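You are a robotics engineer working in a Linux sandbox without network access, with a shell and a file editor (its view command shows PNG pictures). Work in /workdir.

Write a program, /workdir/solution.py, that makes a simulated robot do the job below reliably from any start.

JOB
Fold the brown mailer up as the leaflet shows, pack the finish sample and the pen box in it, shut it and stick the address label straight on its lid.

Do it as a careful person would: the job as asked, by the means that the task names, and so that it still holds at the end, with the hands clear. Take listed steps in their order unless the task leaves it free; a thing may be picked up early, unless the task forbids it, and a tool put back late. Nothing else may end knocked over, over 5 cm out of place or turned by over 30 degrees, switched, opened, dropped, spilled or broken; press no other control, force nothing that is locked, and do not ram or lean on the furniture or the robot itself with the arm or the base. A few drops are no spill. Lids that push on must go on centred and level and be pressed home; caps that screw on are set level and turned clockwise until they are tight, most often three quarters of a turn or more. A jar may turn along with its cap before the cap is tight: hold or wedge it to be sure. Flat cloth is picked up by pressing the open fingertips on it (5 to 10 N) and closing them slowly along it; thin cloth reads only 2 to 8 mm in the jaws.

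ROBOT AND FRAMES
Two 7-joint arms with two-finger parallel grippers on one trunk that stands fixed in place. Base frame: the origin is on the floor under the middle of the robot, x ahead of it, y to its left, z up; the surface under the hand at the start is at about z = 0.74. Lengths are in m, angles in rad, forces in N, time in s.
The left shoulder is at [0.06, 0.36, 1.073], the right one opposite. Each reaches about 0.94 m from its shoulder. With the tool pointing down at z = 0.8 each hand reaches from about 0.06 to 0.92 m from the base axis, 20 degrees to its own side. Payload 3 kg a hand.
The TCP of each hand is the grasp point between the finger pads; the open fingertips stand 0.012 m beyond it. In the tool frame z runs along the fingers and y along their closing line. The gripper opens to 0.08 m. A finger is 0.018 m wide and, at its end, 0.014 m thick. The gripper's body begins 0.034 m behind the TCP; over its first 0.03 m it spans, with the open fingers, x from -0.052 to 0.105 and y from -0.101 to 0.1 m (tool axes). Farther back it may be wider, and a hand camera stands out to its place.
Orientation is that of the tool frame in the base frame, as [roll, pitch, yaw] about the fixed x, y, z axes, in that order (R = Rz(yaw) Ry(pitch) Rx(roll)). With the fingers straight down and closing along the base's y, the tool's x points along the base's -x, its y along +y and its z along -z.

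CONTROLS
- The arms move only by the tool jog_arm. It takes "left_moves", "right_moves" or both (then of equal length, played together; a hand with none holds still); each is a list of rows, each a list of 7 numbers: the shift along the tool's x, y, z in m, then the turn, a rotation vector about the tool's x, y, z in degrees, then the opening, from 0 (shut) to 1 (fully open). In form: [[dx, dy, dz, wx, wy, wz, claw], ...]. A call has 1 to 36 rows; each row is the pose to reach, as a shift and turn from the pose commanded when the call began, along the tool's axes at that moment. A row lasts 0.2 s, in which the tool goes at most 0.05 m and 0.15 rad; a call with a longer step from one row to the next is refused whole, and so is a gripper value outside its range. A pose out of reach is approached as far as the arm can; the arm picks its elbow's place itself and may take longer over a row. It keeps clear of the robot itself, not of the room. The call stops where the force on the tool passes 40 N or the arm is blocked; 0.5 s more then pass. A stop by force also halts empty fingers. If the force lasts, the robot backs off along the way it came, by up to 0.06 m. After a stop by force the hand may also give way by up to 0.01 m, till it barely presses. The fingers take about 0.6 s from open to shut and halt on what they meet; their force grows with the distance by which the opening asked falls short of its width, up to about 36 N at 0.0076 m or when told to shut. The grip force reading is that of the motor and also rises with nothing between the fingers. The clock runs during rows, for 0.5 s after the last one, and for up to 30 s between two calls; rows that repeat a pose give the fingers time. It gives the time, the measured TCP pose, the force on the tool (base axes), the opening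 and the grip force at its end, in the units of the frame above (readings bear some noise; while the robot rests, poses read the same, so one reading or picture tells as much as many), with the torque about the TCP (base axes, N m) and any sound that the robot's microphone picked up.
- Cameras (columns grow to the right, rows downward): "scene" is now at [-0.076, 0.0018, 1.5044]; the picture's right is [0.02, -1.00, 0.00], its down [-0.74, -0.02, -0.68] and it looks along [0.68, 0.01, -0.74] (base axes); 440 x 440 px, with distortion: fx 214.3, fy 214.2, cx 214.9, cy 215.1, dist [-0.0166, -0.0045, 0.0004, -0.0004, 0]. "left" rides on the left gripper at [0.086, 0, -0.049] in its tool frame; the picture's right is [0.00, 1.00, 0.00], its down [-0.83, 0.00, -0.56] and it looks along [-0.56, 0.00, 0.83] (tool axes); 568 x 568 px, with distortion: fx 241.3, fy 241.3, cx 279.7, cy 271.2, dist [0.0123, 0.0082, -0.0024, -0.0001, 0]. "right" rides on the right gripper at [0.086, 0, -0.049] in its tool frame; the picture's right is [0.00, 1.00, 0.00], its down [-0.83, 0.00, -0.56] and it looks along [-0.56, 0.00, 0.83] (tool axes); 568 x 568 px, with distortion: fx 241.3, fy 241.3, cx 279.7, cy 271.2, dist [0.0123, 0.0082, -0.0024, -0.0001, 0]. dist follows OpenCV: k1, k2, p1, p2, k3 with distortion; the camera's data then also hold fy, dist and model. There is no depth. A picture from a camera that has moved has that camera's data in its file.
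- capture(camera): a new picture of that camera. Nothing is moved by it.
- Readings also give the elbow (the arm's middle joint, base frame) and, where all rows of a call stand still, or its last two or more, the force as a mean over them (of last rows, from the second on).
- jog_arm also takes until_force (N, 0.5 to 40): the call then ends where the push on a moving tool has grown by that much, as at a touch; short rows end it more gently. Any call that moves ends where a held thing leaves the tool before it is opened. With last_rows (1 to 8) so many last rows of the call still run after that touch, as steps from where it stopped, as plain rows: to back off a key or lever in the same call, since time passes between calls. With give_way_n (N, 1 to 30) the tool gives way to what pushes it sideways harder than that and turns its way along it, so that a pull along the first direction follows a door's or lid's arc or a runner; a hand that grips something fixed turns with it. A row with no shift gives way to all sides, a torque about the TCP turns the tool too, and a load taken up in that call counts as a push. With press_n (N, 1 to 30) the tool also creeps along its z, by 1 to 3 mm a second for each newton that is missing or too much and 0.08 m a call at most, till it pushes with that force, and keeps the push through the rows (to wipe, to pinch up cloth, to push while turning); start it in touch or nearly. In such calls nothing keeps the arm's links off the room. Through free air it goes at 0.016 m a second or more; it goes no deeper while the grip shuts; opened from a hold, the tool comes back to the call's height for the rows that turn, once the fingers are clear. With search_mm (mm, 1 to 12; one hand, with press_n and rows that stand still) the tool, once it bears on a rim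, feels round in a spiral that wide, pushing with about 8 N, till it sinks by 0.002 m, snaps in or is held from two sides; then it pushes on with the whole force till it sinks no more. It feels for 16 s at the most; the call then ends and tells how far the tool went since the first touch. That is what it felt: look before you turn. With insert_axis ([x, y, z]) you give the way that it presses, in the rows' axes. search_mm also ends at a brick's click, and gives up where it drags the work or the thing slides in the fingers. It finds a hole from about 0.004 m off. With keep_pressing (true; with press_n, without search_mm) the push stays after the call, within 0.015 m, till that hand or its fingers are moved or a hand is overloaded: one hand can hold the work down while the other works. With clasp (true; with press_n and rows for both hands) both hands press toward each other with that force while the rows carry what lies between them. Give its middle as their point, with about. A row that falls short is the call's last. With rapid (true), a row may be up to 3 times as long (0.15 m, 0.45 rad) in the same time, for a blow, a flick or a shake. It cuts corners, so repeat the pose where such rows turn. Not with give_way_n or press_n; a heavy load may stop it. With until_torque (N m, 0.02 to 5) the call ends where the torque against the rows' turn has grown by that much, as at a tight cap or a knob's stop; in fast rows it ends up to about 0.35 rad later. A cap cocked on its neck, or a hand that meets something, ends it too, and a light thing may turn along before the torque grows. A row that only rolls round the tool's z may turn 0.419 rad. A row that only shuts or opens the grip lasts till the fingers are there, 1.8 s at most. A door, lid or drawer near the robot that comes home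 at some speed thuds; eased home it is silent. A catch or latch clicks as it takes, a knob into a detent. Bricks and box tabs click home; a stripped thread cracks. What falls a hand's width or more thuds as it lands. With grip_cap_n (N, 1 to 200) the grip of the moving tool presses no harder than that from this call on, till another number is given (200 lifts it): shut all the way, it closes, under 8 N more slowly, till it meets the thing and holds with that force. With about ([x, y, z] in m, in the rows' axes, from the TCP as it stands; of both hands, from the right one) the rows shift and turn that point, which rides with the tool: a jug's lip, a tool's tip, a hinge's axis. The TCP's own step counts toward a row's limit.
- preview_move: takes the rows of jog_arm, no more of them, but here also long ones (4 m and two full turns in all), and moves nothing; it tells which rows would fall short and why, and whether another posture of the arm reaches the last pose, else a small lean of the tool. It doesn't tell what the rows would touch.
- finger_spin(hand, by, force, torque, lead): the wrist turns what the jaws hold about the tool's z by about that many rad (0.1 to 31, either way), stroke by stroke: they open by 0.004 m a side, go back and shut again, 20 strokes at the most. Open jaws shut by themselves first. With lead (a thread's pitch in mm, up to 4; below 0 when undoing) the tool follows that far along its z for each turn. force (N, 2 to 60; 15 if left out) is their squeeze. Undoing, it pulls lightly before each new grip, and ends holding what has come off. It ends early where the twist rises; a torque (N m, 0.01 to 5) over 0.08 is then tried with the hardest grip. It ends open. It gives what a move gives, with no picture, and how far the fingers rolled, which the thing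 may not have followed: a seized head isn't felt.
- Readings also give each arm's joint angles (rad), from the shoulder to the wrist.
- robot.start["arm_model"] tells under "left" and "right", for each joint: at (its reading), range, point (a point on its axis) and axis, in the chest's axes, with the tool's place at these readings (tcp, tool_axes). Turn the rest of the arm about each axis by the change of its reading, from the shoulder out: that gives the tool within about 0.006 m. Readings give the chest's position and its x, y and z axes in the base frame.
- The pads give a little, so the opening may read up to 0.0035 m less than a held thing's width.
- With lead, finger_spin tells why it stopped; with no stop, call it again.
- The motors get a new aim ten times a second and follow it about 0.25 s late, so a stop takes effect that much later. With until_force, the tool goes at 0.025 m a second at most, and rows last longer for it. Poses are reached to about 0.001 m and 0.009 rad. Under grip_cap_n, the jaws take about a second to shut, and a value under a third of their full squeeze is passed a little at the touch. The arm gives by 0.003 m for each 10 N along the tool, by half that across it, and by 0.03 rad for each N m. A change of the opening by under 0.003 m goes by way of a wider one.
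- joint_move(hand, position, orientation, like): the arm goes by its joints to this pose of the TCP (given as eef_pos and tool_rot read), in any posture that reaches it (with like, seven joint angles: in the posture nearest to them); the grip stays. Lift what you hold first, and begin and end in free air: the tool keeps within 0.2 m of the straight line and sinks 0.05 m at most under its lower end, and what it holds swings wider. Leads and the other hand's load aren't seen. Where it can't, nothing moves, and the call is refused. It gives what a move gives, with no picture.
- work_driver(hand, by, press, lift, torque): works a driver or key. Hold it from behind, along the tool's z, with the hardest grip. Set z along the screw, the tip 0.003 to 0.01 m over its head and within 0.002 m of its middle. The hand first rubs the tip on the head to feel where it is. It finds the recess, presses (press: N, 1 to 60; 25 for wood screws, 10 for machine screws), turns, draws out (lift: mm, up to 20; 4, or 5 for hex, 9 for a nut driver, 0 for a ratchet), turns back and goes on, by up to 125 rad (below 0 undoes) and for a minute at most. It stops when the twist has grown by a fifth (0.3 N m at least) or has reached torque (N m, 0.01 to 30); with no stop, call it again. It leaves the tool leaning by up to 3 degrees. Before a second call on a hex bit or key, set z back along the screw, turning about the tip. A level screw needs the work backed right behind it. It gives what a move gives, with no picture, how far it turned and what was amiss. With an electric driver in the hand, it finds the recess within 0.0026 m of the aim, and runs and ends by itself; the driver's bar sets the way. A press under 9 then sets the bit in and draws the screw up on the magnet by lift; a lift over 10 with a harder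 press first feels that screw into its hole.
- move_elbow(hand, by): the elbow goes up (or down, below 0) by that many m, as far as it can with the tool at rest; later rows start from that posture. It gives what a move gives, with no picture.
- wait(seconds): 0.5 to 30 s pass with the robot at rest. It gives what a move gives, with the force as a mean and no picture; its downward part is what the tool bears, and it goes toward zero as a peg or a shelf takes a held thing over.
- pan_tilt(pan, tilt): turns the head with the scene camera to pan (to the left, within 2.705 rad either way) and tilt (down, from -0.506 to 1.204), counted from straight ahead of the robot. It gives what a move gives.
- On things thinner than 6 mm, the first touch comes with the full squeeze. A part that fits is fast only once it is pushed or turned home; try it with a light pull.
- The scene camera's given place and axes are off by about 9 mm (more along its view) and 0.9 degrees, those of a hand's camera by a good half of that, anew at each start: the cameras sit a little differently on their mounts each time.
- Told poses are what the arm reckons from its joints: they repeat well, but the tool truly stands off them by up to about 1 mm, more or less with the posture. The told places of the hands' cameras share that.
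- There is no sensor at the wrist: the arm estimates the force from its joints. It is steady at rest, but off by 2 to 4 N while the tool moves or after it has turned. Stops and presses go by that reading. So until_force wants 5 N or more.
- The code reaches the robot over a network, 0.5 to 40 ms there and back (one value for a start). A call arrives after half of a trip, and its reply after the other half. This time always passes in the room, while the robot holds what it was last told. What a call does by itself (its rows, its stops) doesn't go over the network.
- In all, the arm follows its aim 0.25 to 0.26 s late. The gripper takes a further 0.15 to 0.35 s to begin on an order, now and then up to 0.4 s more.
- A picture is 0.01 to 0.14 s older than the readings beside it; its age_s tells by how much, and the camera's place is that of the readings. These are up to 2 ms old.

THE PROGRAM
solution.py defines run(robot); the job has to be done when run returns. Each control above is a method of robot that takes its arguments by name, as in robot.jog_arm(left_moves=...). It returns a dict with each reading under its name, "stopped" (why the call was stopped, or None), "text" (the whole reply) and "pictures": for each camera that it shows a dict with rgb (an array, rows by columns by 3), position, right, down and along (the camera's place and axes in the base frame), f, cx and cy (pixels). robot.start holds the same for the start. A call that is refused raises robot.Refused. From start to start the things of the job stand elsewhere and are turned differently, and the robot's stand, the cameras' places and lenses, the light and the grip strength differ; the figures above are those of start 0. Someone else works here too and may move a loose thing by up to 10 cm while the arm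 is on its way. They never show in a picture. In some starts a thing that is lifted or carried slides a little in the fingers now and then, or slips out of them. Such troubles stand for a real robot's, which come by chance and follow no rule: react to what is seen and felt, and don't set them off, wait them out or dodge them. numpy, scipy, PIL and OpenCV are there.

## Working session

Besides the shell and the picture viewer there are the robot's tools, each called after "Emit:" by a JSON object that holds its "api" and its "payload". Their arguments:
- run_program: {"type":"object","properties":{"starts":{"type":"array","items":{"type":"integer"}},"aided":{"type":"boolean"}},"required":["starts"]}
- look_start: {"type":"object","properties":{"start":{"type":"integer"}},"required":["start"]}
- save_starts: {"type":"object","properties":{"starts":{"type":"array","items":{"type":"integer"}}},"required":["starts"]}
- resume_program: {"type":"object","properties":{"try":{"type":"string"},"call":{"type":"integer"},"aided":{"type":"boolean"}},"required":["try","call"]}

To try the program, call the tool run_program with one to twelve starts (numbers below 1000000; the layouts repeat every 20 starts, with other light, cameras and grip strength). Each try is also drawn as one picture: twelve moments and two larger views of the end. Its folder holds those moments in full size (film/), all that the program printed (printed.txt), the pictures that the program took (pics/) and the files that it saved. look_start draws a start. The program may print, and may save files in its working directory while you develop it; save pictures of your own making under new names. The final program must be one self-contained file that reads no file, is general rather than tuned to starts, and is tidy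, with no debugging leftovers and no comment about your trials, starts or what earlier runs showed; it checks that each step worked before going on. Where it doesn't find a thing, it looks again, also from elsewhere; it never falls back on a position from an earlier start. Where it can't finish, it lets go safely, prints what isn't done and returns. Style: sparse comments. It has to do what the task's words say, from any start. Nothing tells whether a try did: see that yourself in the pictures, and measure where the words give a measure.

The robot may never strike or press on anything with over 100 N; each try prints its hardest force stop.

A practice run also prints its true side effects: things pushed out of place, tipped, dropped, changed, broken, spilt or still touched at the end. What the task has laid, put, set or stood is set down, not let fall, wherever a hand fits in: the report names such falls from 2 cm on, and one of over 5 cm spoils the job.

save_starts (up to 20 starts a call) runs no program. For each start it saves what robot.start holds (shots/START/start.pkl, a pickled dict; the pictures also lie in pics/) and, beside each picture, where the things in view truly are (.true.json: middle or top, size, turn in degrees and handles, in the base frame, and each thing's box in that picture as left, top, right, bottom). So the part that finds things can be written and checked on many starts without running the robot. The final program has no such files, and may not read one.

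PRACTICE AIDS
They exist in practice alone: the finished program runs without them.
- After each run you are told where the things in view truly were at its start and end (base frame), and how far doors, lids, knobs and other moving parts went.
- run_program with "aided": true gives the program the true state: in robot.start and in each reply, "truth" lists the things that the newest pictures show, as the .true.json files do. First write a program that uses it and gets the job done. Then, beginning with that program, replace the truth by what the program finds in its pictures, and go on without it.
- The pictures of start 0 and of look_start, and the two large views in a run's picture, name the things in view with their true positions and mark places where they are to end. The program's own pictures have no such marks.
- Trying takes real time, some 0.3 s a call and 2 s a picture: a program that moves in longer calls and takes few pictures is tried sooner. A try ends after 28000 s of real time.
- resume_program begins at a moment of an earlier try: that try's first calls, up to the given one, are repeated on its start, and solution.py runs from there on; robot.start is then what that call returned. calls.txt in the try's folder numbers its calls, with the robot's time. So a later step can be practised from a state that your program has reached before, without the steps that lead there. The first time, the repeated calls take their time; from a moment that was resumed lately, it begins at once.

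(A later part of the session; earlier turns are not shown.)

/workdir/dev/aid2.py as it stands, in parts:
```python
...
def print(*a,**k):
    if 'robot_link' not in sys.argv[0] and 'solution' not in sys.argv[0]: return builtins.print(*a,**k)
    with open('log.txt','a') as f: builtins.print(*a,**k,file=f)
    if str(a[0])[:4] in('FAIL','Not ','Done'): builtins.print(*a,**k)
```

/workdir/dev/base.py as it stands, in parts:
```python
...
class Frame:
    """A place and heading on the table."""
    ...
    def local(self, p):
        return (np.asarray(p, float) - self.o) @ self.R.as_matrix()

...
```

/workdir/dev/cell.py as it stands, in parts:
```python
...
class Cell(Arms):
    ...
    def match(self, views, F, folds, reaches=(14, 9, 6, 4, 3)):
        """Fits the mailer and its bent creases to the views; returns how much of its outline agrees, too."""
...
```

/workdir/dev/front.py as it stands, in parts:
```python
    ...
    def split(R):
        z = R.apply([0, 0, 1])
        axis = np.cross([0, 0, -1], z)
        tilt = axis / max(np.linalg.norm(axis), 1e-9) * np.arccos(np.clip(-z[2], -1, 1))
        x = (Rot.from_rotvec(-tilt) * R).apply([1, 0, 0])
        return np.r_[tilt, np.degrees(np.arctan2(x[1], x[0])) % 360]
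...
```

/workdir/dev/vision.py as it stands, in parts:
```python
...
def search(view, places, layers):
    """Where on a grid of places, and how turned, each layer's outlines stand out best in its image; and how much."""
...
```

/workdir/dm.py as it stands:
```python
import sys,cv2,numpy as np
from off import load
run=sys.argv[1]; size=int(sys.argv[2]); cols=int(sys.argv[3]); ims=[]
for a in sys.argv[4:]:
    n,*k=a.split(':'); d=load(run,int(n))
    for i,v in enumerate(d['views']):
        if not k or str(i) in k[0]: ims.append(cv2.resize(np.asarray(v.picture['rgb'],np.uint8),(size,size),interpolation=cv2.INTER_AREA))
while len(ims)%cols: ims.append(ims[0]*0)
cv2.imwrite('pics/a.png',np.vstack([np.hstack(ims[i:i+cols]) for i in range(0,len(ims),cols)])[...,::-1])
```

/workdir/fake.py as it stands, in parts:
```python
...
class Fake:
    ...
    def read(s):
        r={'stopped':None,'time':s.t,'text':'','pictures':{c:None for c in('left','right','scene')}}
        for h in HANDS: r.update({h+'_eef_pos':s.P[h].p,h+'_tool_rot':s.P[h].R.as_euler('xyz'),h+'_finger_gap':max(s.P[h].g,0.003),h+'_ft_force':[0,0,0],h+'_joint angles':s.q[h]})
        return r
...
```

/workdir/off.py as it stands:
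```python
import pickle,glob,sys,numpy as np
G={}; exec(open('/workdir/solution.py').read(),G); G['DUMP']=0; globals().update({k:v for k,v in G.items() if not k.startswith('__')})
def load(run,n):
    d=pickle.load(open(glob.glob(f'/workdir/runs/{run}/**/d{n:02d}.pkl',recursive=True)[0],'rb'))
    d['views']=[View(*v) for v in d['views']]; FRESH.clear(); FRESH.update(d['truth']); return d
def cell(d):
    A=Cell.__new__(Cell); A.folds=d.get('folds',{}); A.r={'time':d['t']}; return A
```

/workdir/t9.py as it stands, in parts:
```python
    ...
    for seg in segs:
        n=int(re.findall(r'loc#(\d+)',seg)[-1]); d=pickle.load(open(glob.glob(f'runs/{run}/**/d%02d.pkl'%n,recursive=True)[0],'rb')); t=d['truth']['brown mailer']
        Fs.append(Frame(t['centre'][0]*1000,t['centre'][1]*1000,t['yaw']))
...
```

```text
truly, at the end (base frame, m): brown mailer middle [0.488, 0.076, 0.741], turned -85.0 degrees; address label middle [0.491, 0.057, 0.8], turned -86.0 degrees; label feeder middle [0.515, -0.249, 0.777], turned -70.0 degrees; brown mailer left wall top middle [0.481, 0.156, 0.801], turned to 88.0 degrees (shut 90.0, open 0.0); brown mailer left outer wall middle [0.481, 0.159, 0.771], turned to 89.5 degrees (shut 90.0, open 0.0); brown mailer left inner wall middle [0.482, 0.152, 0.772], turned to 91.3 degrees (shut 90.0, open 0.0); brown mailer left lid wing middle [0.485, 0.143, 0.777], turned to 103.2 degrees (shut 90.0, open 0.0); brown mailer left front ear middle [0.449, 0.153, 0.772], turned to 89.4 degrees (shut 90.0, open 0.0); brown mailer lid middle [0.49, 0.076, 0.798], turned to 92.8 degrees (shut 90.0, open 0.0); brown mailer back wall middle [0.54, 0.081, 0.771], turned to 89.9 degrees (shut 90.0, open 0.0); brown mailer tuck flap middle [0.44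, 0.072, 0.77], turned to 86.5 degrees (shut 90.0, open 0.0); brown mailer front wall middle [0.434, 0.071, 0.77], turned to 83.5 degrees (shut 90.0, open 0.0); sealed lacquer tin middle [0.905, -0.48, 0.778], turned -62.0 degrees; brown mailer right wall top middle [0.495, -0.004, 0.801], turned to 89.3 degrees (shut 90.0, open 0.0); brown mailer right lid wing middle [0.497, 0.006, 0.777], turned to 94.0 degrees (shut 90.0, open 0.0); brown mailer right outer wall middle [0.495, -0.007, 0.771], turned to 89.5 degrees (shut 90.0, open 0.0)
truly, parts that move: brown mailer left lid wing turns from 90 (shut) to 0 (open) degrees: 0 at the start, 0 to 172 on the way, 103.2 at the end; brown mailer right inner wall turns from 90 (shut) to 0 (open) degrees: -0 at the start, -0 to 110 on the way, 90 at the end; brown mailer left back ear turns from 90 (shut) to 0 (open) degrees: 0 at the start, -1.1 to 172 on the way, 89.5 at the end; brown mailer right back ear turns from 90 (shut) to 0 (open) degrees: 0 at the start, -8.3 to 172 on the way, 89.7 at the end; brown mailer right wall top turns from 90 (shut) to 0 (open) degrees: -0 at the start, -0 to 92 on the way, 89.3 at the end; brown mailer right lid wing turns from 90 (shut) to 0 (open) degrees: 0 at the start, -0.5 to 172 on the way, 94 at the end; brown mailer tuck flap turns from 90 (shut) to 0 (open) degrees: -0 at the start, -30.7 to 117.5 on the way, 86.5 at the end; brown mailer right outer wall turns from 90 (shut) to 0 (open) degrees: -0 at the start, -2.8 to 90.7 on the way, 89.5 at the end

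start 3415: the program ran to its end; ended at 661 s after 402 calls; force stops 0; side effects: none; picture: runs/111_start3415/film.png
truly, at the start (base frame, m): brown mailer middle [0.503, 0.001, 0.741], turned 60.0 degrees; finish sample middle [0.521, 0.348, 0.748], turned 60.0 degrees; brown mailer inside top [0.5, 0.003, 0.743], turned 60.0 degrees; pen box middle [0.739, 0.063, 0.748], turned -72.0 degrees; address label middle [0.499, -0.349, 0.815], turned -97.0 degrees; label feeder middle [0.541, -0.354, 0.777], turned -97.0 degrees; brown mailer right lid wing middle [0.411, 0.162, 0.741], turned to 0.0 degrees (shut 90.0, open 0.0); brown mailer left front ear middle [0.521, -0.127, 0.741], turned to -0.0 degrees (shut 90.0, open 0.0); brown mailer right back ear middle [0.485, 0.13, 0.741], turned to 0.0 degrees (shut 90.0, open 0.0); brown mailer right inner wall middle [0.592, 0.155, 0.741], turned to -0.0 degrees (shut 90.0, open 0.0); brown mailer right wall top middle [0.576, 0.128, 0.741], turned to -0.0 degrees (shut 90.0, open 0.0); brown mailer front wall middle [0.573, -0.039, 0.741], turned to 0.0 degrees (shut 90.0, open 0.0); brown mailer right outer wall middle [0.56, 0.099, 0.741], turned to -0.0 degrees (shut 90.0, open 0.0); brown mailer lid middle [0.364, 0.081, 0.741], turned to -0.0 degrees (shut 90.0, open 0.0); leaflet middle [0.902, -0.076, 0.873], turned -94.0 degrees; brown mailer left outer wall middle [0.447, -0.097, 0.741], turned to -0.0 degrees (shut 90.0, open 0.0)
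truly, at the end (base frame, m): brown mailer middle [0.463, 0.116, 0.741], turned -89.0 degrees; address label middle [0.464, 0.097, 0.8], turned -90.0 degrees; label feeder middle [0.541, -0.354, 0.777], turned -97.0 degrees; brown mailer left wall top middle [0.461, 0.196, 0.801], turned to 88.8 degrees (shut 90.0, open 0.0); brown mailer left outer wall middle [0.461, 0.2, 0.771], turned to 89.5 degrees (shut 90.0, open 0.0); brown mailer left lid wing middle [0.463, 0.183, 0.777], turned to 103.1 degrees (shut 90.0, open 0.0); brown mailer left inner wall middle [0.461, 0.192, 0.772], turned to 90.5 degrees (shut 90.0, open 0.0); brown mailer left front ear middle [0.429, 0.195, 0.772], turned to 89.4 degrees (shut 90.0, open 0.0); brown mailer lid middle [0.464, 0.116, 0.798], turned to 92.0 degrees (shut 90.0, open 0.0); brown mailer back wall middle [0.514, 0.117, 0.771], turned to 90.6 degrees (shut 90.0, open 0.0); brown mailer tuck flap middle [0.414, 0.115, 0.77], turned to 87.3 degrees (shut 90.0, open 0.0); brown mailer front wall middle [0.408, 0.115, 0.77], turned to 83.5 degrees (shut 90.0, open 0.0); brown mailer right wall top middle [0.465, 0.036, 0.801], turned to 89.7 degrees (shut 90.0, open 0.0); brown mailer right lid wing middle [0.466, 0.046, 0.777], turned to 95.5 degrees (shut 90.0, open 0.0); brown mailer right inner wall middle [0.465, 0.04, 0.772], turned to 89.6 degrees (shut 90.0, open 0.0); brown mailer right outer wall middle [0.465, 0.032, 0.771], turned to 89.5 degrees (shut 90.0, open 0.0)
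truly, parts that move: brown mailer right lid wing turns from 90 (shut) to 0 (open) degrees: 0 at the start, -1.2 to 172 on the way, 95.5 at the end; brown mailer left front ear turns from 90 (shut) to 0 (open) degrees: -0 at the start, -0 to 172 on the way, 89.4 at the end; brown mailer right back ear turns from 90 (shut) to 0 (open) degrees: 0 at the start, -8.5 to 172 on the way, 89.4 at the end; brown mailer right inner wall turns from 90 (shut) to 0 (open) degrees: -0 at the start, -0 to 110.7 on the way, 89.6 at the end; brown mailer right wall top turns from 90 (shut) to 0 (open) degrees: -0 at the start, -0.2 to 90 on the way, 89.7 at the end; brown mailer front wall turns from 90 (shut) to 0 (open) degrees: 0 at the start, 0 to 120.8 on the way, 83.5 at the end; brown mailer right outer wall turns from 90 (shut) to 0 (open) degrees: -0 at the start, -2.4 to 91 on the way, 89.5 at the end; brown mailer lid turns from 90 (shut) to 0 (open) degrees: -0 at the start, -2.9 to 92 on the way, 92 at the end

start 3436: the program ran to its end; ended at 593 s after 372 calls; force stops 0; side effects: none; picture: runs/111_start3436/film.png
truly, at the start (base frame, m): brown mailer middle [0.455, 0.114, 0.741], turned -66.0 degrees; finish sample middle [0.369, 0.372, 0.748], turned 56.0 degrees; brown mailer inside top [0.458, 0.116, 0.743], turned -66.0 degrees; pen box middle [0.522, 0.359, 0.748], turned -124.0 degrees; address label middle [0.426, -0.245, 0.815], turned -100.0 degrees; leaflet middle [0.815, 0.008, 0.873], turned -94.0 degrees; brown mailer left lid wing middle [0.563, 0.265, 0.741], turned to 0.0 degrees (shut 90.0, open 0.0); brown mailer left inner wall middle [0.382, 0.276, 0.741], turned to -0.0 degrees (shut 90.0, open 0.0);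 brown mailer left back ear middle [0.485, 0.24, 0.741], turned to 0.0 degrees (shut 90.0, open 0.0); brown mailer left wall top middle [0.395, 0.247, 0.741], turned to -0.0 degrees (shut 90.0, open 0.0); brown mailer right inner wall middle [0.528, -0.048, 0.741], turned to -0.0 degrees (shut 90.0, open 0.0); brown mailer left outer wall middle [0.408, 0.217, 0.741], turned to -0.0 degrees (shut 90.0, open 0.0); brown mailer right wall top middle [0.514, -0.019, 0.741], turned to -0.0 degrees (shut 90.0, open 0.0); brown mailer right back ear middle [0.569, 0.053, 0.741], turned to 0.0 degrees (shut 90.0, open 0.0); label feeder middle [0.469, -0.252, 0.777], turned -100.0 degrees; brown mailer right outer wall middle [0.501, 0.011, 0.741], turned to -0.0 degrees (shut 90.0, open 0.0)
truly, at the end (base frame, m): brown mailer middle [0.453, 0.099, 0.741], turned -86.0 degrees; address label middle [0.456, 0.081, 0.8], turned -86.0 degrees; label feeder middle [0.469, -0.252, 0.777], turned -100.0 degrees; brown mailer left wall top middle [0.448, 0.179, 0.801], turned to 90.0 degrees (shut 90.0, open 0.0); brown mailer left outer wall middle [0.448, 0.182, 0.771], turned to 89.5 degrees (shut 90.0, open 0.0); brown mailer left lid wing middle [0.451, 0.166, 0.777], turned to 103.2 degrees (shut 90.0, open 0.0); brown mailer left inner wall middle [0.448, 0.175, 0.772], turned to 89.3 degrees (shut 90.0, open 0.0); brown mailer left front ear middle [0.416, 0.177, 0.772], turned to 89.4 degrees (shut 90.0, open 0.0); brown mailer lid middle [0.455, 0.099, 0.798], turned to 93.0 degrees (shut 90.0, open 0.0); brown mailer back wall middle [0.505, 0.103, 0.771], turned to 89.6 degrees (shut 90.0, open 0.0); sealed lacquer tin middle [0.855, -0.48, 0.778], turned -62.0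 degrees; brown mailer tuck flap middle [0.405, 0.096, 0.77], turned to 86.2 degrees (shut 90.0, open 0.0); brown mailer front wall middle [0.399, 0.095, 0.77], turned to 83.7 degrees (shut 90.0, open 0.0); brown mailer right wall top middle [0.459, 0.019, 0.801], turned to 90.3 degrees (shut 90.0, open 0.0); brown mailer right lid wing middle [0.461, 0.029, 0.777], turned to 94.5 degrees (shut 90.0, open 0.0); brown mailer right inner wall middle [0.459, 0.023, 0.772], turned to 89.0 degrees (shut 90.0, open 0.0)
truly, parts that move: brown mailer left lid wing turns from 90 (shut) to 0 (open) degrees: 0 at the start, 0 to 172 on the way, 103.2 at the end; brown mailer left inner wall turns from 90 (shut) to 0 (open) degrees: -0 at the start, -0 to 122 on the way, 89.3 at the end; brown mailer left back ear turns from 90 (shut) to 0 (open) degrees: 0 at the start, -1.2 to 172 on the way, 89.5 at the end; brown mailer left wall top turns from 90 (shut) to 0 (open) degrees: -0 at the start, -0.6 to 90.7 on the way, 90 at the end; brown mailer right inner wall turns from 90 (shut) to 0 (open) degrees: -0 at the start, -0 to 109.2 on the way, 89 at the end; brown mailer left outer wall turns from 90 (shut) to 0 (open) degrees: -0 at the start, -0.2 to 90.6 on the way, 89.5 at the end; brown mailer right wall top turns from 90 (shut) to 0 (open) degrees: -0 at the start, -0 to 98.3 on the way, 90.3 at the end; brown mailer right back ear turns from 90 (shut) to 0 (open) degrees: 0 at the start, -8.7 to 172 on the way, 89.4 at the end

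start 3457: the program ran to its end; ended at 620 s after 391 calls; force stops 1, the hardest at 40 N; side effects: none; picture: runs/111_start3457/film.png
truly, at the start (base frame, m): brown mailer middle [0.432, -0.067, 0.741], turned -110.0 degrees; finish sample middle [0.648, 0.194, 0.748], turned -149.0 degrees; brown mailer inside top [0.436, -0.069, 0.743], turned -110.0 degrees; pen box middle [0.446, 0.314, 0.748], turned -149.0 degrees; address label middle [0.458, -0.386, 0.815], turned -75.0 degrees; label feeder middle [0.499, -0.375, 0.777], turned -75.0 degrees; brown mailer right lid wing middle [0.55, -0.211, 0.741], turned to 0.0 degrees (shut 90.0, open 0.0); brown mailer right back ear middle [0.471, -0.191, 0.741], turned to 0.0 degrees (shut 90.0, open 0.0); brown mailer lid middle [0.583, -0.123, 0.741], turned to -0.0 degrees (shut 90.0, open 0.0); brown mailer tuck flap middle [0.653, -0.15, 0.741], turned to -0.0 degrees (shut 90.0, open 0.0); brown mailer back wall middle [0.508, -0.096, 0.741], turned to -0.0 degrees (shut 90.0, open 0.0); brown mailer right wall top middle [0.381, -0.204, 0.741], turned to -0.0 degrees (shut 90.0, open 0.0); brown mailer right outer wall middle [0.393, -0.173, 0.741], turned to -0.0 degrees (shut 90.0, open 0.0); brown mailer right inner wall middle [0.37, -0.234, 0.741], turned to -0.0 degrees (shut 90.0, open 0.0); brown mailer left lid wing middle [0.615, -0.036, 0.741], turned to 0.0 degrees (shut 90.0, open 0.0); brown mailer left inner wall middle [0.494, 0.099, 0.741], turned to -0.0 degrees (shut 90.0, open 0.0)
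truly, at the end (base frame, m): brown mailer middle [0.484, 0.096, 0.741], turned -89.0 degrees; address label middle [0.486, 0.077, 0.8], turned -89.0 degrees; label feeder middle [0.499, -0.375, 0.777], turned -75.0 degrees; brown mailer left wall top middle [0.482, 0.176, 0.801], turned to 89.6 degrees (shut 90.0, open 0.0); brown mailer left outer wall middle [0.482, 0.179, 0.771], turned to 89.5 degrees (shut 90.0, open 0.0); brown mailer left inner wall middle [0.482, 0.172, 0.772], turned to 89.7 degrees (shut 90.0, open 0.0); brown mailer left lid wing middle [0.485, 0.163, 0.777], turned to 103.3 degrees (shut 90.0, open 0.0); brown mailer left front ear middle [0.449, 0.175, 0.772], turned to 89.4 degrees (shut 90.0, open 0.0); brown mailer lid middle [0.485, 0.096, 0.798], turned to 92.9 degrees (shut 90.0, open 0.0); brown mailer back wall middle [0.535, 0.097, 0.771], turned to 89.8 degrees (shut 90.0, open 0.0); brown mailer tuck flap middle [0.435, 0.094, 0.77], turned to 86.3 degrees (shut 90.0, open 0.0); brown mailer front wall middle [0.429, 0.094, 0.77], turned to 83.6 degrees (shut 90.0, open 0.0); brown mailer right wall top middle [0.486, 0.015, 0.801], turned to 89.4 degrees (shut 90.0, open 0.0); brown mailer right lid wing middle [0.488, 0.028, 0.777], turned to 103.2 degrees (shut 90.0, open 0.0); brown mailer right inner wall middle [0.486, 0.019, 0.772], turned to 89.9 degrees (shut 90.0, open 0.0); leaflet middle [0.855, -0.063, 0.873], turned -91.0 degrees
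truly, parts that move: brown mailer right lid wing turns from 90 (shut) to 0 (open) degrees: 0 at the start, 0 to 172 on the way, 103.2 at the end; brown mailer right back ear turns from 90 (shut) to 0 (open) degrees: 0 at the start, -8.2 to 172 on the way, 89.8 at the end; brown mailer lid turns from 90 (shut) to 0 (open) degrees: -0 at the start, -1.8 to 92.9 on the way, 92.9 at the end; brown mailer tuck flap turns from 90 (shut) to 0 (open) degrees: -0 at the start, -30.2 to 115.4 on the way, 86.3 at the end; brown mailer back wall turns from 90 (shut) to 0 (open) degrees: -0 at the start, -2.9 to 95.9 on the way, 89.8 at the end; brown mailer right wall top turns from 90 (shut) to 0 (open) degrees: -0 at the start, -0.3 to 89.9 on the way, 89.4 at the end; brown mailer right outer wall turns from 90 (shut) to 0 (open) degrees: -0 at the start, -2.3 to 90.7 on the way, 89.5 at the end; brown mailer right inner wall turns from 90 (shut) to 0 (open) degrees: -0 at the start, -0 to 110 on the way, 89.9 at the end

start 3478: the program ran to its end; ended at 616 s after 378 calls; force stops 0; side effects: none; picture: runs/111_start3478/film.png
truly, at the start (base frame, m): brown mailer middle [0.514, 0.048, 0.741], turned -153.0 degrees; finish sample middle [0.417, 0.247, 0.748], turned 64.0 degrees; brown mailer inside top [0.516, 0.044, 0.743], turned -153.0 degrees; pen box middle [0.627, 0.404, 0.748], turned 110.0 degrees; address label middle [0.466, -0.316, 0.815], turned -78.0 degrees; brown mailer right lid wing middle [0.503, -0.138, 0.741], turned to 0.0 degrees (shut 90.0, open 0.0); brown mailer lid middle [0.586, -0.096, 0.741], turned to -0.0 degrees (shut 90.0, open 0.0); brown mailer tuck flap middle [0.62, -0.163, 0.741], turned to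 -0.0 degrees (shut 90.0, open 0.0); brown mailer right back ear middle [0.458, -0.07, 0.741], turned to 0.0 degrees (shut 90.0, open 0.0); brown mailer back wall middle [0.55, -0.025, 0.741], turned to -0.0 degrees (shut 90.0, open 0.0); label feeder middle [0.508, -0.307, 0.777], turned -78.0 degrees; brown mailer left lid wing middle [0.67, -0.054, 0.741], turned to 0.0 degrees (shut 90.0, open 0.0); brown mailer left front ear middle [0.569, 0.165, 0.741], turned to -0.0 degrees (shut 90.0, open 0.0); brown mailer left back ear middle [0.641, 0.023, 0.741], turned to 0.0 degrees (shut 90.0, open 0.0); brown mailer right outer wall middle [0.413, -0.003, 0.741], turned to -0.0 degrees (shut 90.0, open 0.0); brown mailer right wall top middle [0.384, -0.018, 0.741], turned to -0.0 degrees (shut 90.0, open 0.0)
truly, at the end (base frame, m): brown mailer middle [0.491, 0.084, 0.741], turned -85.0 degrees; address label middle [0.495, 0.064, 0.8], turned -84.0 degrees; label feeder middle [0.509, -0.307, 0.777], turned -78.0 degrees; brown mailer left wall top middle [0.483, 0.164, 0.801], turned to 88.3 degrees (shut 90.0, open 0.0); brown mailer left outer wall middle [0.483, 0.167, 0.771], turned to 89.5 degrees (shut 90.0, open 0.0); brown mailer left inner wall middle [0.484, 0.16, 0.772], turned to 91.0 degrees (shut 90.0, open 0.0); brown mailer left lid wing middle [0.487, 0.151, 0.777], turned to 103.2 degrees (shut 90.0, open 0.0); brown mailer left front ear middle [0.451, 0.16, 0.772], turned to 89.5 degrees (shut 90.0, open 0.0); brown mailer lid middle [0.492, 0.084, 0.798], turned to 92.5 degrees (shut 90.0, open 0.0); brown mailer back wall middle [0.542, 0.088, 0.771], turned to 90.1 degrees (shut 90.0, open 0.0); brown mailer tuck flap middle [0.443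, 0.079, 0.77], turned to 86.7 degrees (shut 90.0, open 0.0); brown mailer front wall middle [0.436, 0.079, 0.77], turned to 83.6 degrees (shut 90.0, open 0.0); brown mailer right wall top middle [0.498, 0.004, 0.801], turned to 90.1 degrees (shut 90.0, open 0.0); brown mailer right lid wing middle [0.5, 0.013, 0.777], turned to 93.4 degrees (shut 90.0, open 0.0); brown mailer right inner wall middle [0.498, 0.008, 0.772], turned to 89.2 degrees (shut 90.0, open 0.0)
truly, parts that move: brown mailer right lid wing turns from 90 (shut) to 0 (open) degrees: 0 at the start, 0 to 172 on the way, 93.4 at the end; brown mailer lid turns from 90 (shut) to 0 (open) degrees: -0 at the start, -3 to 92.6 on the way, 92.5 at the end; brown mailer tuck flap turns from 90 (shut) to 0 (open) degrees: -0 at the start, -30.2 to 115.7 on the way, 86.7 at the end; brown mailer right back ear turns from 90 (shut) to 0 (open) degrees: 0 at the start, -7.9 to 172 on the way, 89.6 at the end; brown mailer back wall turns from 90 (shut) to 0 (open) degrees: -0 at the start, -4.6 to 96 on the way, 90.1 at the end; brown mailer left lid wing turns from 90 (shut) to 0 (open) degrees: 0 at the start, -0.4 to 172 on the way, 103.2 at the end; brown mailer left front ear turns from 90 (shut) to 0 (open) degrees: -0 at the start, -0 to 172 on the way, 89.5 at the end; brown mailer left back ear turns from 90 (shut) to 0 (open) degrees: 0 at the start, -1.1 to 172 on the way, 89.5 at the end

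start 3499: the program ran to its end; ended at 682 s after 416 calls; force stops 1, the hardest at 40 N; side effects: none; picture: runs/111_start3499/film.png
truly, at the start (base frame, m): brown mailer middle [0.569, -0.123, 0.741], turned 18.0 degrees; finish sample middle [0.577, 0.19, 0.748], turned -26.0 degrees; brown mailer inside top [0.568, -0.119, 0.743], turned 18.0 degrees; pen box middle [0.731, 0.111, 0.748], turned -107.0 degrees; address label middle [0.599, -0.408, 0.815], turned -67.0 degrees; brown mailer left front ear middle [0.497, -0.231, 0.741], turned to -0.0 degrees (shut 90.0, open 0.0); brown mailer left outer wall middle [0.462, -0.158, 0.741], turned to -0.0 degrees (shut 90.0, open 0.0); brown mailer left wall top middle [0.43, -0.169, 0.741], turned to -0.0 degrees (shut 90.0, open 0.0); brown mailer front wall middle [0.594, -0.2, 0.741], turned to 0.0 degrees (shut 90.0, open 0.0); brown mailer right lid wing middle [0.607, 0.059, 0.741], turned to 0.0 degrees (shut 90.0, open 0.0); brown mailer left inner wall middle [0.4, -0.179, 0.741], turned to -0.0 degrees (shut 90.0, open 0.0); brown mailer tuck flap middle [0.495, 0.101, 0.741], turned to -0.0 degrees (shut 90.0, open 0.0); brown mailer lid middle [0.519, 0.029, 0.741], turned to -0.0 degrees (shut 90.0, open 0.0); label feeder middle [0.639, -0.391, 0.777], turned -67.0 degrees; brown mailer left back ear middle [0.447, -0.08, 0.741], turned to 0.0 degrees (shut 90.0, open 0.0); brown mailer right back ear middle [0.641, -0.015, 0.741], turned to 0.0 degrees (shut 90.0, open 0.0)
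truly, at the end (base frame, m): brown mailer middle [0.49, 0.084, 0.741], turned -89.0 degrees; address label middle [0.49, 0.067, 0.8], turned -88.0 degrees; label feeder middle [0.639, -0.391, 0.777], turned -67.0 degrees; brown mailer left wall top middle [0.488, 0.165, 0.801], turned to 87.9 degrees (shut 90.0, open 0.0); brown mailer left outer wall middle [0.488, 0.168, 0.771], turned to 89.5 degrees (shut 90.0, open 0.0); brown mailer left inner wall middle [0.488, 0.161, 0.772], turned to 91.4 degrees (shut 90.0, open 0.0); brown mailer left lid wing middle [0.49, 0.152, 0.777], turned to 103.2 degrees (shut 90.0, open 0.0); brown mailer left front ear middle [0.455, 0.164, 0.772], turned to 89.4 degrees (shut 90.0, open 0.0); brown mailer lid middle [0.491, 0.084, 0.798], turned to 92.7 degrees (shut 90.0, open 0.0); brown mailer back wall middle [0.541, 0.086, 0.771], turned to 89.9 degrees (shut 90.0, open 0.0); brown mailer tuck flap middle [0.441, 0.083, 0.77], turned to 86.5 degrees (shut 90.0, open 0.0); brown mailer front wall middle [0.435, 0.083, 0.77], turned to 83.6 degrees (shut 90.0, open 0.0); brown mailer right wall top middle [0.492, 0.004, 0.801], turned to 90.2 degrees (shut 90.0, open 0.0); brown mailer right lid wing middle [0.494, 0.017, 0.777], turned to 101.9 degrees (shut 90.0, open 0.0); brown mailer right inner wall middle [0.492, 0.008, 0.772], turned to 89.1 degrees (shut 90.0, open 0.0)
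truly, parts that move: brown mailer left front ear turns from 90 (shut) to 0 (open) degrees: -0 at the start, -0.1 to 172 on the way, 89.4 at the end; brown mailer left outer wall turns from 90 (shut) to 0 (open) degrees: -0 at the start, -0.3 to 90.5 on the way, 89.5 at the end; brown mailer left wall top turns from 90 (shut) to 0 (open) degrees: -0 at the start, -0.4 to 89.6 on the way, 87.9 at the end; brown mailer front wall turns from 90 (shut) to 0 (open) degrees: 0 at the start, 0 to 121 on the way, 83.6 at the end; brown mailer right lid wing turns from 90 (shut) to 0 (open) degrees: 0 at the start, -0.3 to 172 on the way, 101.9 at the end; brown mailer left inner wall turns from 90 (shut) to 0 (open) degrees: -0 at the start, -0 to 123.1 on the way, 91.4 at the end; brown mailer tuck flap turns from 90 (shut) to 0 (open) degrees: -0 at the start, -30.9 to 115.7 on the way, 86.5 at the end; brown mailer lid turns from 90 (shut) to 0 (open) degrees: -0 at the start, -1.7 to 92.7 on the way, 92.7 at the end
```

```bash
cd /workdir; ./sm 111; W=150 ./lg 111_start3184 12 14 | tail -16; tail -12 runs/111_start3184/calls.txt | cut -c1-250
```

```text
111_start3184 contents 0.20 0.46
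STOP 455.7 stopped in row 4 (right hand): the held thing left the tool; the commanded pose is now th
STOP 456.4 stopped in row 1 (right hand): the held thing left the tool; the commanded pose is now th
FAILED a move was cut short: stopped in row 4 (right hand): the held thing left the tool; the com
111_start3310 contents 0.20 0.43 label 0.99 [23.2 -0.7 0. ] 0.2
111_start3331 contents 0.20 0.43 label 0.99 [19.8 2.5 0. ] -0.5
111_start3352 contents 0.21 0.40 label 0.99 [21.9 2.2 0. ] 0.1
111_start3373 contents 0.21 0.40 label 0.99 [20.6 1.1 0. ] -1.8
STOP 165.0 stopped in row 3 (left hand): the force on the tool passed its limit at 40 N (the reading
111_start3394 contents 0.21 0.42 label 0.99 [19.9 0.9 0. ] -0.9
111_start3415 contents 0.21 0.42 label 0.99 [21.4 -2.9 0. ] -0.8
STOP 552.3 stopped in row 4 (right hand): the held thing left the tool; the commanded pose is now th
111_start3436 contents 0.21 0.41 label 0.99 [18.6 2.6 0. ] 0.2
STOP 479.1 stopped in row 1 (right hand): the held thing left the tool; the commanded pose is now th
111_start3457 contents 0.20 0.42 label 0.99 [19.5 2. 0. ] -0.4
STOP 124.7 stopped in row 3 (left hand): the force on the tool passed its limit at 40 N (the reading
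111_start3478 contents 0.20 0.41 label 0.99 [21.6 0.5 0. ] 0.5
111_start3499 contents 0.20 0.42 label 0.99 [19.2 -0.7 0. ] 0.2
STOP 92.0 stopped in row 20 (right hand): the force on the tool passed its limit at 40 N (the readin
STOP 574.3 stopped in row 4 (right hand): the held thing left the tool; the commanded pose is now th
== s12 [0.2,-0.0,-0.0,2.6,0.3,0.4,-1.0] [0.8,0.1,-0.2,2.4,0.2,0.4,-0.4] t=419.9
loc#35 t=425 0.99 d(-0.2 -3.4 -0.5)
beside t=426  l(1 -1 1|55.7) r(0 0 0|55.7)
in t=428  LLW? RLW? l(-1 -1 0|43.7) r(3 0 0|43.8)
deep t=431  LLW? RLW? l(1 -1 1|22.9) r(4 0 0|21.9)
pinch t=433  LLW? RLW? l(2 -2 2|5.4) r(1 0 2|5.1)
free t=436  RLW? l(2 -1 2|5.1) r(0 -2 -1|33.4)
== s13 [0.1,0.4,-0.1,2.3,1.5,1.2,0.4] [0.4,0.4,-0.1,2.3,1.7,1.0,0.5] t=436.4
loc#36 t=436 0.82 d(0.8 1.9 2.6)
tilted t=438  L? l(1 -2 6|5.1) r(1 -1 0|33.4)
f50 t=448  TF? l(2 -3 1|5.1) r(-1 1 5|49.9)
roof t=450  TF? l(2 -4 2|5.1) r(0 1 8|50.2)e(-1 2 2/0)
free t=454  LLW? l(2 -1 2|33.3) r(-3 -1 6|50.4)
STOP 455.7 stopped in row 4 (right hand): the held thing left the tool; the commanded pose is now the [] []
STOP 456.4 stopped in row 1 (right hand): the held thing left the tool; the commanded pose is now the [] []
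FAILED a move was cut short: stopped in row 4 (right hand): the held thing left the tool; the com
283 449.9 s capture
284 452.0 s jog_arm
285 453.6 s jog_arm
286 455.7 s jog_arm
287 456.4 s jog_arm
288 456.4 s capture
289 456.4 s capture
290 456.4 s capture
291 457.4 s jog_arm
292 459.5 s jog_arm
293 460.6 s jog_arm
294 462.7 s jog_arm
```

```bash
cd /workdir && ls runs/111_start3184 | grep -v "^d[0-9]\|^state" | tr '\n' ' '; echo; cat > mv.py <<'EOF'
"""successive accepted sightings of the loose things that differ without a carry between"""
import re,glob,sys
import numpy as np
for f in sorted(glob.glob(f'runs/{sys.argv[1]}_*/log.txt')):
    last={};out=[]
    for l in open(f):
        if l.startswith('fin('):
            for n,x,y in re.findall(r'(\w+)\((\S+) (\S+) ',l): last[n]=np.array([float(x),float(y)])
        if l.startswith('carried'): last.pop(cur,None)
        m=re.match(r'(fin|pen|add) \S+ (\S+) top \d+ \((\S+) (\S+) ',l)
        if m and float(m[2])>0.7:
            cur=m[1]; p=np.array([float(m[3]),float(m[4])])
            if cur in last and np.linalg.norm(p-last[cur])>16: out.append('%s %s->%s'%(cur,last[cur].astype(int),p.astype(int)))
            last[cur]=p
    if out: print(f[5:-8],*out)
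EOF
python mv.py '1[01][0-6]'; python mv.py 096
```

```text
calls.txt film film.png log.txt pics printed.txt solution.py 
102_start2001 pen [737 150]->[692 150]
102_start315 pen [737  60]->[646  61]
105_start2001 pen [736 150]->[693 149]
105_start315 pen [738  61]->[645  60]
110_start3121 pen [737 151]->[693 151]
110_start3163 fin [655 291]->[613 298]
110_start3205 fin [711 245]->[575 250]
110_start3247 pen [685 149]->[616 149]
110_start3289 add [ 309 -664]->[ 404 -330]
111_start3310 pen [570 247]->[661 234] pen [661 234]->[552 234]
111_start3331 pen [670 306]->[598 306]
111_start3415 pen [736  61]->[649  62]
111_start3457 fin [649 194]->[649 127] fin [651 127]->[635 126]
111_start3499 pen [731 112]->[648 113]
096_start1003 pen [418 285]->[438 272] fin [656 292]->[612 299] pen [438 272]->[419 286]
096_start258 fin [418 247]->[477 279]
096_start543210 pen [570 247]->[550 246]
096_start777777 fin [648 192]->[632 193]
```

```bash
cd /workdir && cat > st.py <<'EOF'
"""margins of the checks over many logs"""
import re,glob,sys,collections
import numpy as np
V=collections.defaultdict(list); C=collections.defaultdict(dict)
for f in sorted(sum((glob.glob(f'runs/{a}_*/log.txt') for a in sys.argv[1:]),[])):
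    s='';r=f[14:-8];k=collections.Counter()
    for l in open(f):
        if l.startswith('== '): s=l.split()[1]; continue
        w=re.match(r'\s*([a-zA-Z]*)',l)[1]; k[s,w]+=1; i=k[s,w]
        n=[float(x) for x in re.findall(r'-?\d+\.?\d*',l)]
        def put(name,v): V[name].append((v,r))
        if w=='loc': put('loc %s.%d'%(s,i if s!='s2' else 1),n[2])
        if w=='survey': put(w,n[0])
        if w=='steer': put('steer%d'%i,n[3])
        if w=='home': put(w,n[0])
        if w=='r': put('r '+s,n[0])
        if w=='piled': put('near',n[0]); put('far',n[1])
        if w=='slide': put('slide share',n[0]); put('slide',n[1])
        if w=='feeder': put('feeder%d'%i,min(n))
        if w=='add' and n[1]>.7: put('label spot',n[0]); put('label share',n[1])
        if w in('fin','pen') and len(n)==6 and n[1]>.55: put(w+' share',n[1])
    for key in k:
        if key[1] in('behind','pinch','z','hard','taken','under','tipped','wings','beside','carried','steer','piled','feeder'): C[key][r]=k[key]
print('; '.join('%s %g(%s)..%g'%(n,*min(v),max(v)[0]) for n,v in V.items()))
for key,c in C.items():
    m=collections.Counter(c.values()).most_common(1)[0][0]; odd={r:v for r,v in c.items() if v!=m}
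    if odd: print(key,m,odd)
EOF
python st.py 110 111
```

```text
survey 0.95(3184)..0.99; label spot 0.44(3457)..0.72; label share 0.96(3205)..0.99; fin share 0.84(3268)..0.99; pen share 0.57(3142)..0.99; loc s2.1 0.83(3457)..0.99; r s3 30(3394)..38; r s4 18(3394)..24; loc s5.1 0.83(3457)..0.98; loc s6.1 0.84(3247)..0.99; loc s7.1 0.89(3352)..0.99; loc s7.2 0.83(3184)..0.99; loc s7.3 0.78(3478)..0.99; loc s7.4 0.51(3100)..0.65; loc s7.5 0.86(3415)..0.99; loc s8.1 0.81(3247)..0.99; loc s8.2 0.71(3247)..0.95; loc s8.3 0.66(3415)..0.95; loc s8.4 0.43(3289)..0.73; loc s9.1 0.89(3478)..1; loc s10.1 0.91(3184)..0.99; near 0.93(3100)..1; far 0(3100)..0.17; slide share 0.91(3142)..0.96; slide -1.4(3289)..1.1; loc s10.2 0.92(3289)..0.99; loc s10.3 0.94(3373)..0.99; loc s10.4 0.95(3373)..1; loc s11.1 0.87(3184)..1; loc s11.2 0.68(3373)..1; loc s11.3 0.99(3100)..0.99; loc s12.1 0.83(3205)..1; loc s13.1 0.6(3205)..1; loc s13.2 0.59(3205)..1; loc s13.3 0.81(3478)..1; loc s13.4 0.38(3457)..0.99; loc s13.5 0.38(3100)..0.48; loc s14.1 0.85(3478)..1; steer1 110(3121)..114; loc s14.2 0.82(3415)..0.99; steer2 108(3415)..111; home 58.3(3352)..60.7; loc s15.1 0.9(3394)..0.99; loc s15.2 0.9(3394)..0.99; loc s15.3 0.74(3289)..0.86; feeder1 2.1(3289)..3.4; feeder2 -1.2(3247)..0.2; loc s17.1 0.93(3415)..0.99; loc s18.1 0.95(3352)..0.98; loc s8.5 0.51(3247)..0.51; loc s12.2 0.8(3331)..1; loc s12.3 0.65(3331)..1; loc s12.4 0.71(3331)..0.99
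('s12', 'beside') 1 {'3247': 2, '3331': 2, '3352': 2, '3373': 2, '3457': 2, '3499': 2}
('s12', 'pinch') 1 {'3247': 2, '3331': 2, '3352': 2, '3373': 2, '3457': 2, '3499': 2}
```

```bash
cd /workdir && for r in 111_start3331 111_start3373 110_start3205; do W=125 ./lg $r 11 13 | grep -v "^spun\|^back\|^wings\|^creased\|^beside\|^tilted\|^f50\|^==" | sed 's/[A-Z]*? //g' | head -$([ $r = 111_start3373 ] && echo 9 || echo 24); echo; done; for r in 110_start3247 111_start3352 111_start3457 111_start3499; do ./lg $r 12 12 | grep "^pinch" | head -1; done
```

```text
loc#40 t=482 1.00 d(0.9 0.2 0.1)
loc#41 t=489 0.99 d(0.1 -0.6 -0.1)
loc#42 t=518 1.00 d(1.0 -2.9 -0.0)
in t=522  l(-4 1 2|44.6) r(4 2 0|43.6)
deep t=525  l(-4 2 4|22.1) r(4 3 3|22.1)
pinch t=527  l(-2 2 3|3.0) r(2 1 4|6.3)
free t=531  l(-2 3 3|34.0) r(1 2 5|6.3)
loc#43 t=532 0.80 d(10.6 3.8 -2.3)
loc#44 t=534 0.65 d(0.3 -1.3 -0.4)
loc#45 t=534 0.71 d(-0.5 -6.8 -0.8)
in t=539  l(-2 2 2|43.9) r(3 2 4|6.3)
deep t=542  l(-2 1 3|22.4) r(2 4 4|6.3)
pinch t=544  l(-1 -1 3|5.0) r(2 6 4|6.3)
free t=548  l(-2 2 1|4.6) r(3 3 -1|34.0)
loc#46 t=548 0.64 d(2.8 3.9 2.7)
loc#47 t=548 0.70 d(1.9 -2.7 2.8)
roof t=563  l(-1 -1 4|4.6) r(-2 4 7|50.2)e(0 1 2/0)
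free t=567  l(-3 1 4|33.7) r(-2 3 4|50.5)
loc#48 t=568 0.99 d(-1.3 4.0 1.2)
loc#49 t=568 0.99 d(0.0 0.0 0.0)
loc#50 t=568 0.48 d(-0.1 0.4 0.3)

loc#37 t=467 1.00 d(1.0 -0.2 0.1)
loc#38 t=474 0.68 d(0.7 -0.3 0.4)
loc#39 t=474 0.99 d(-1.9 -7.1 0.3)
loc#40 t=502 0.99 d(-0.2 -5.1 -0.9)
in t=506  l(-6 1 -1|43.5) r(6 2 2|43.5)
deep t=509  l(-5 1 3|22.6) r(5 2 1|21.8)
pinch t=511  l(-3 0 0|3.2) r(6 2 3|6.5)
free t=514  l(-1 1 -1|33.3) r(4 3 4|6.0)
loc#41 t=516 0.84 d(8.4 0.3 -2.7)

loc#36 t=428 1.00 d(0.1 0.3 0.1)
loc#37 t=435 0.98 d(0.5 -1.2 0.1)
loc#38 t=465 0.83 d(2.8 -3.2 0.1)
in t=468  l(2 -1 -3|44.6) r(8 3 0|43.6)
deep t=471  l(3 -1 -3|22.0) r(4 1 0|22.0)
pinch t=474  l(4 -2 -2|4.7) r(4 2 -2|5.0)
free t=478  l(5 -1 -2|4.3) r(1 1 -2|33.5)
loc#39 t=478 0.60 d(4.9 2.8 3.2)
loc#40 t=478 0.59 d(0.2 -2.5 3.1)
roof t=492  l(3 -6 -3|4.3) r(-3 -1 5|50.0)e(0 1 3/0)
free t=496  l(6 -3 -1|33.5) r(-5 -2 0|50.0)e(0 0 2/0)
loc#41 t=497 0.90 d(3.6 5.2 2.3)
loc#42 t=497 0.90 d(0.0 0.0 0.0)
loc#43 t=497 0.42 d(-0.0 0.5 0.4)

pinch t=471  LLW? RLW? l(0 1 -2|3.0) r(4 -1 0|7.0)
pinch t=458  LLW? RLW? l(-4 -1 0|7.8) r(0 -3 -2|2.6)
pinch t=468  LLW? RLW? l(-1 2 -1|3.0) r(-2 -2 0|6.8)
pinch t=524  LLW? RLW? l(-3 1 0|2.4) r(4 0 -5|8.0)
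```

```bash
cd /workdir && python dm.py 110_start3205 400 4 38 39 >/dev/null; cp pics/a.png pics/b.png; python dm.py 111_start3331 400 4 44 46 > /dev/null; python -c "
from PIL import Image
a,b=Image.open('pics/b.png'),Image.open('pics/a.png'); W=Image.new('RGB',(a.width,a.height*2)); W.paste(a,(0,0)); W.paste(b,(0,a.height)); W.save('pics/a.png')"
```

```text
(no output)
```

View /workdir/pics/a.png

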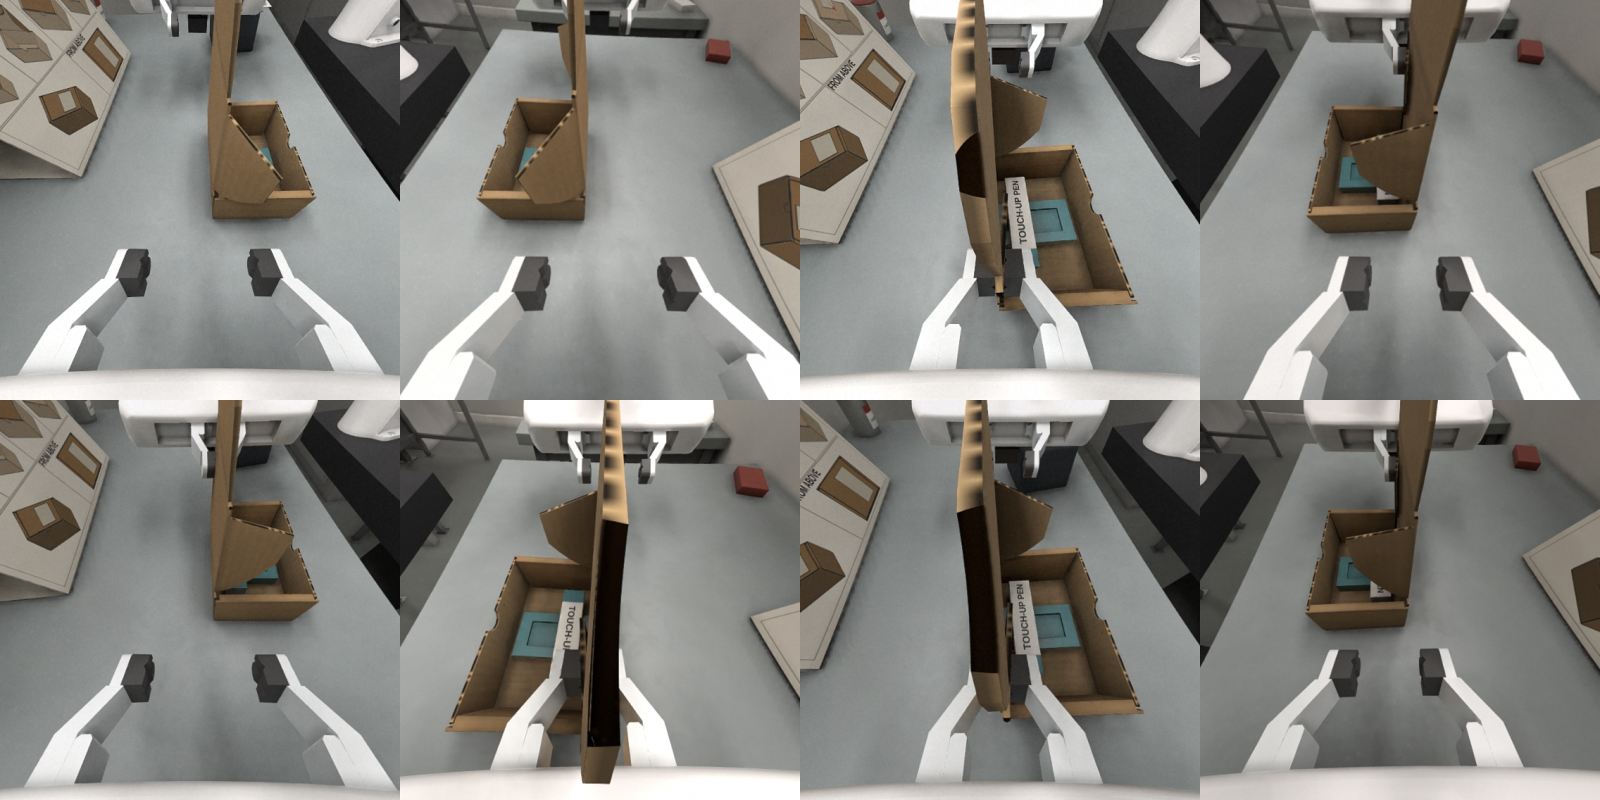

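```bash
cd /workdir && cat > t15.py <<'EOF'
from off import *
import re
G['print']=lambda *a,**k:None
for f in sorted(glob.glob('runs/10[256]_*/log.txt')+glob.glob('runs/11[01]_*/log.txt')):
    t=open(f).read()
    if '== s13' not in t: continue
    n=int(re.search(r'loc#(\d+)',t[t.index('== s13'):])[1]); d=load(f[5:-8],n); A=cell(d); F=Frame(*d['F']); o=[]
    for V in (d['views'],d['views'][1:]):
        s,H,_=A.match(V,F,A.folds); o.append('%.2f(%.0f %.0f %.1f)'%(s,*F.local(H.o)[:2],H.yaw-F.yaw))
    m=d['truth'].get('brown mailer')
    print(f[14:-8],*o,'T(%.0f %.0f %.1f)'%(*F.local(np.array(m['centre'])*1000)[:2],m['yaw']-F.yaw) if m else '')
EOF
python t15.py
```

```text
2001 0.73(4 3 2.8) 0.98(4 3 2.6) T(4 4 2.3)
2016 0.71(-1 4 2.2) 0.99(-1 4 2.3) T(-0 3 2.6)
315 0.72(8 3 2.8) 0.98(8 3 2.7) T(7 4 3.2)
2001 0.79(0 1 0.2) 0.99(0 1 -0.0) T(1 1 -0.4)
3100 0.70(-12 -0 2.9) 0.99(-12 -0 2.5) 
3121 0.92(0 2 3.0) 0.98(0 2 2.8) 
3142 1.00(6 3 2.4) 0.99(6 3 2.4) 
3163 0.76(1 -0 3.4) 0.98(1 -0 3.2) 
3205 0.60(5 3 3.2) 0.99(5 3 2.6) 
3226 0.82(3 3 2.7) 0.98(3 3 2.6) 
3247 0.97(3 3 2.7) 0.98(3 3 2.4) 
3268 0.81(1 3 2.4) 0.99(1 3 2.7) 
3289 0.97(8 2 2.2) 0.98(8 2 2.1) 
3184 0.82(1 2 2.6) 0.99(1 2 2.5) 
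3310 0.83(-0 2 2.3) 0.99(-0 2 2.2) 
3331 0.64(3 4 2.7) 0.99(3 4 2.9) 
3352 0.83(5 4 2.7) 0.99(5 3 2.5) 
3373 0.78(2 1 2.8) 0.99(2 1 2.8) 
3394 0.99(16 6 4.0) 0.97(15 4 3.5) 
3415 0.99(-5 -3 1.6) 0.99(-5 -3 1.4) 
3436 0.90(4 2 3.2) 0.98(4 2 3.1) 
3457 0.99(0 2 2.5) 0.99(1 2 2.4) 
3478 0.92(11 4 2.2) 0.98(11 3 2.2) 
3499 0.78(5 2 2.6) 0.99(5 3 2.5) 
```

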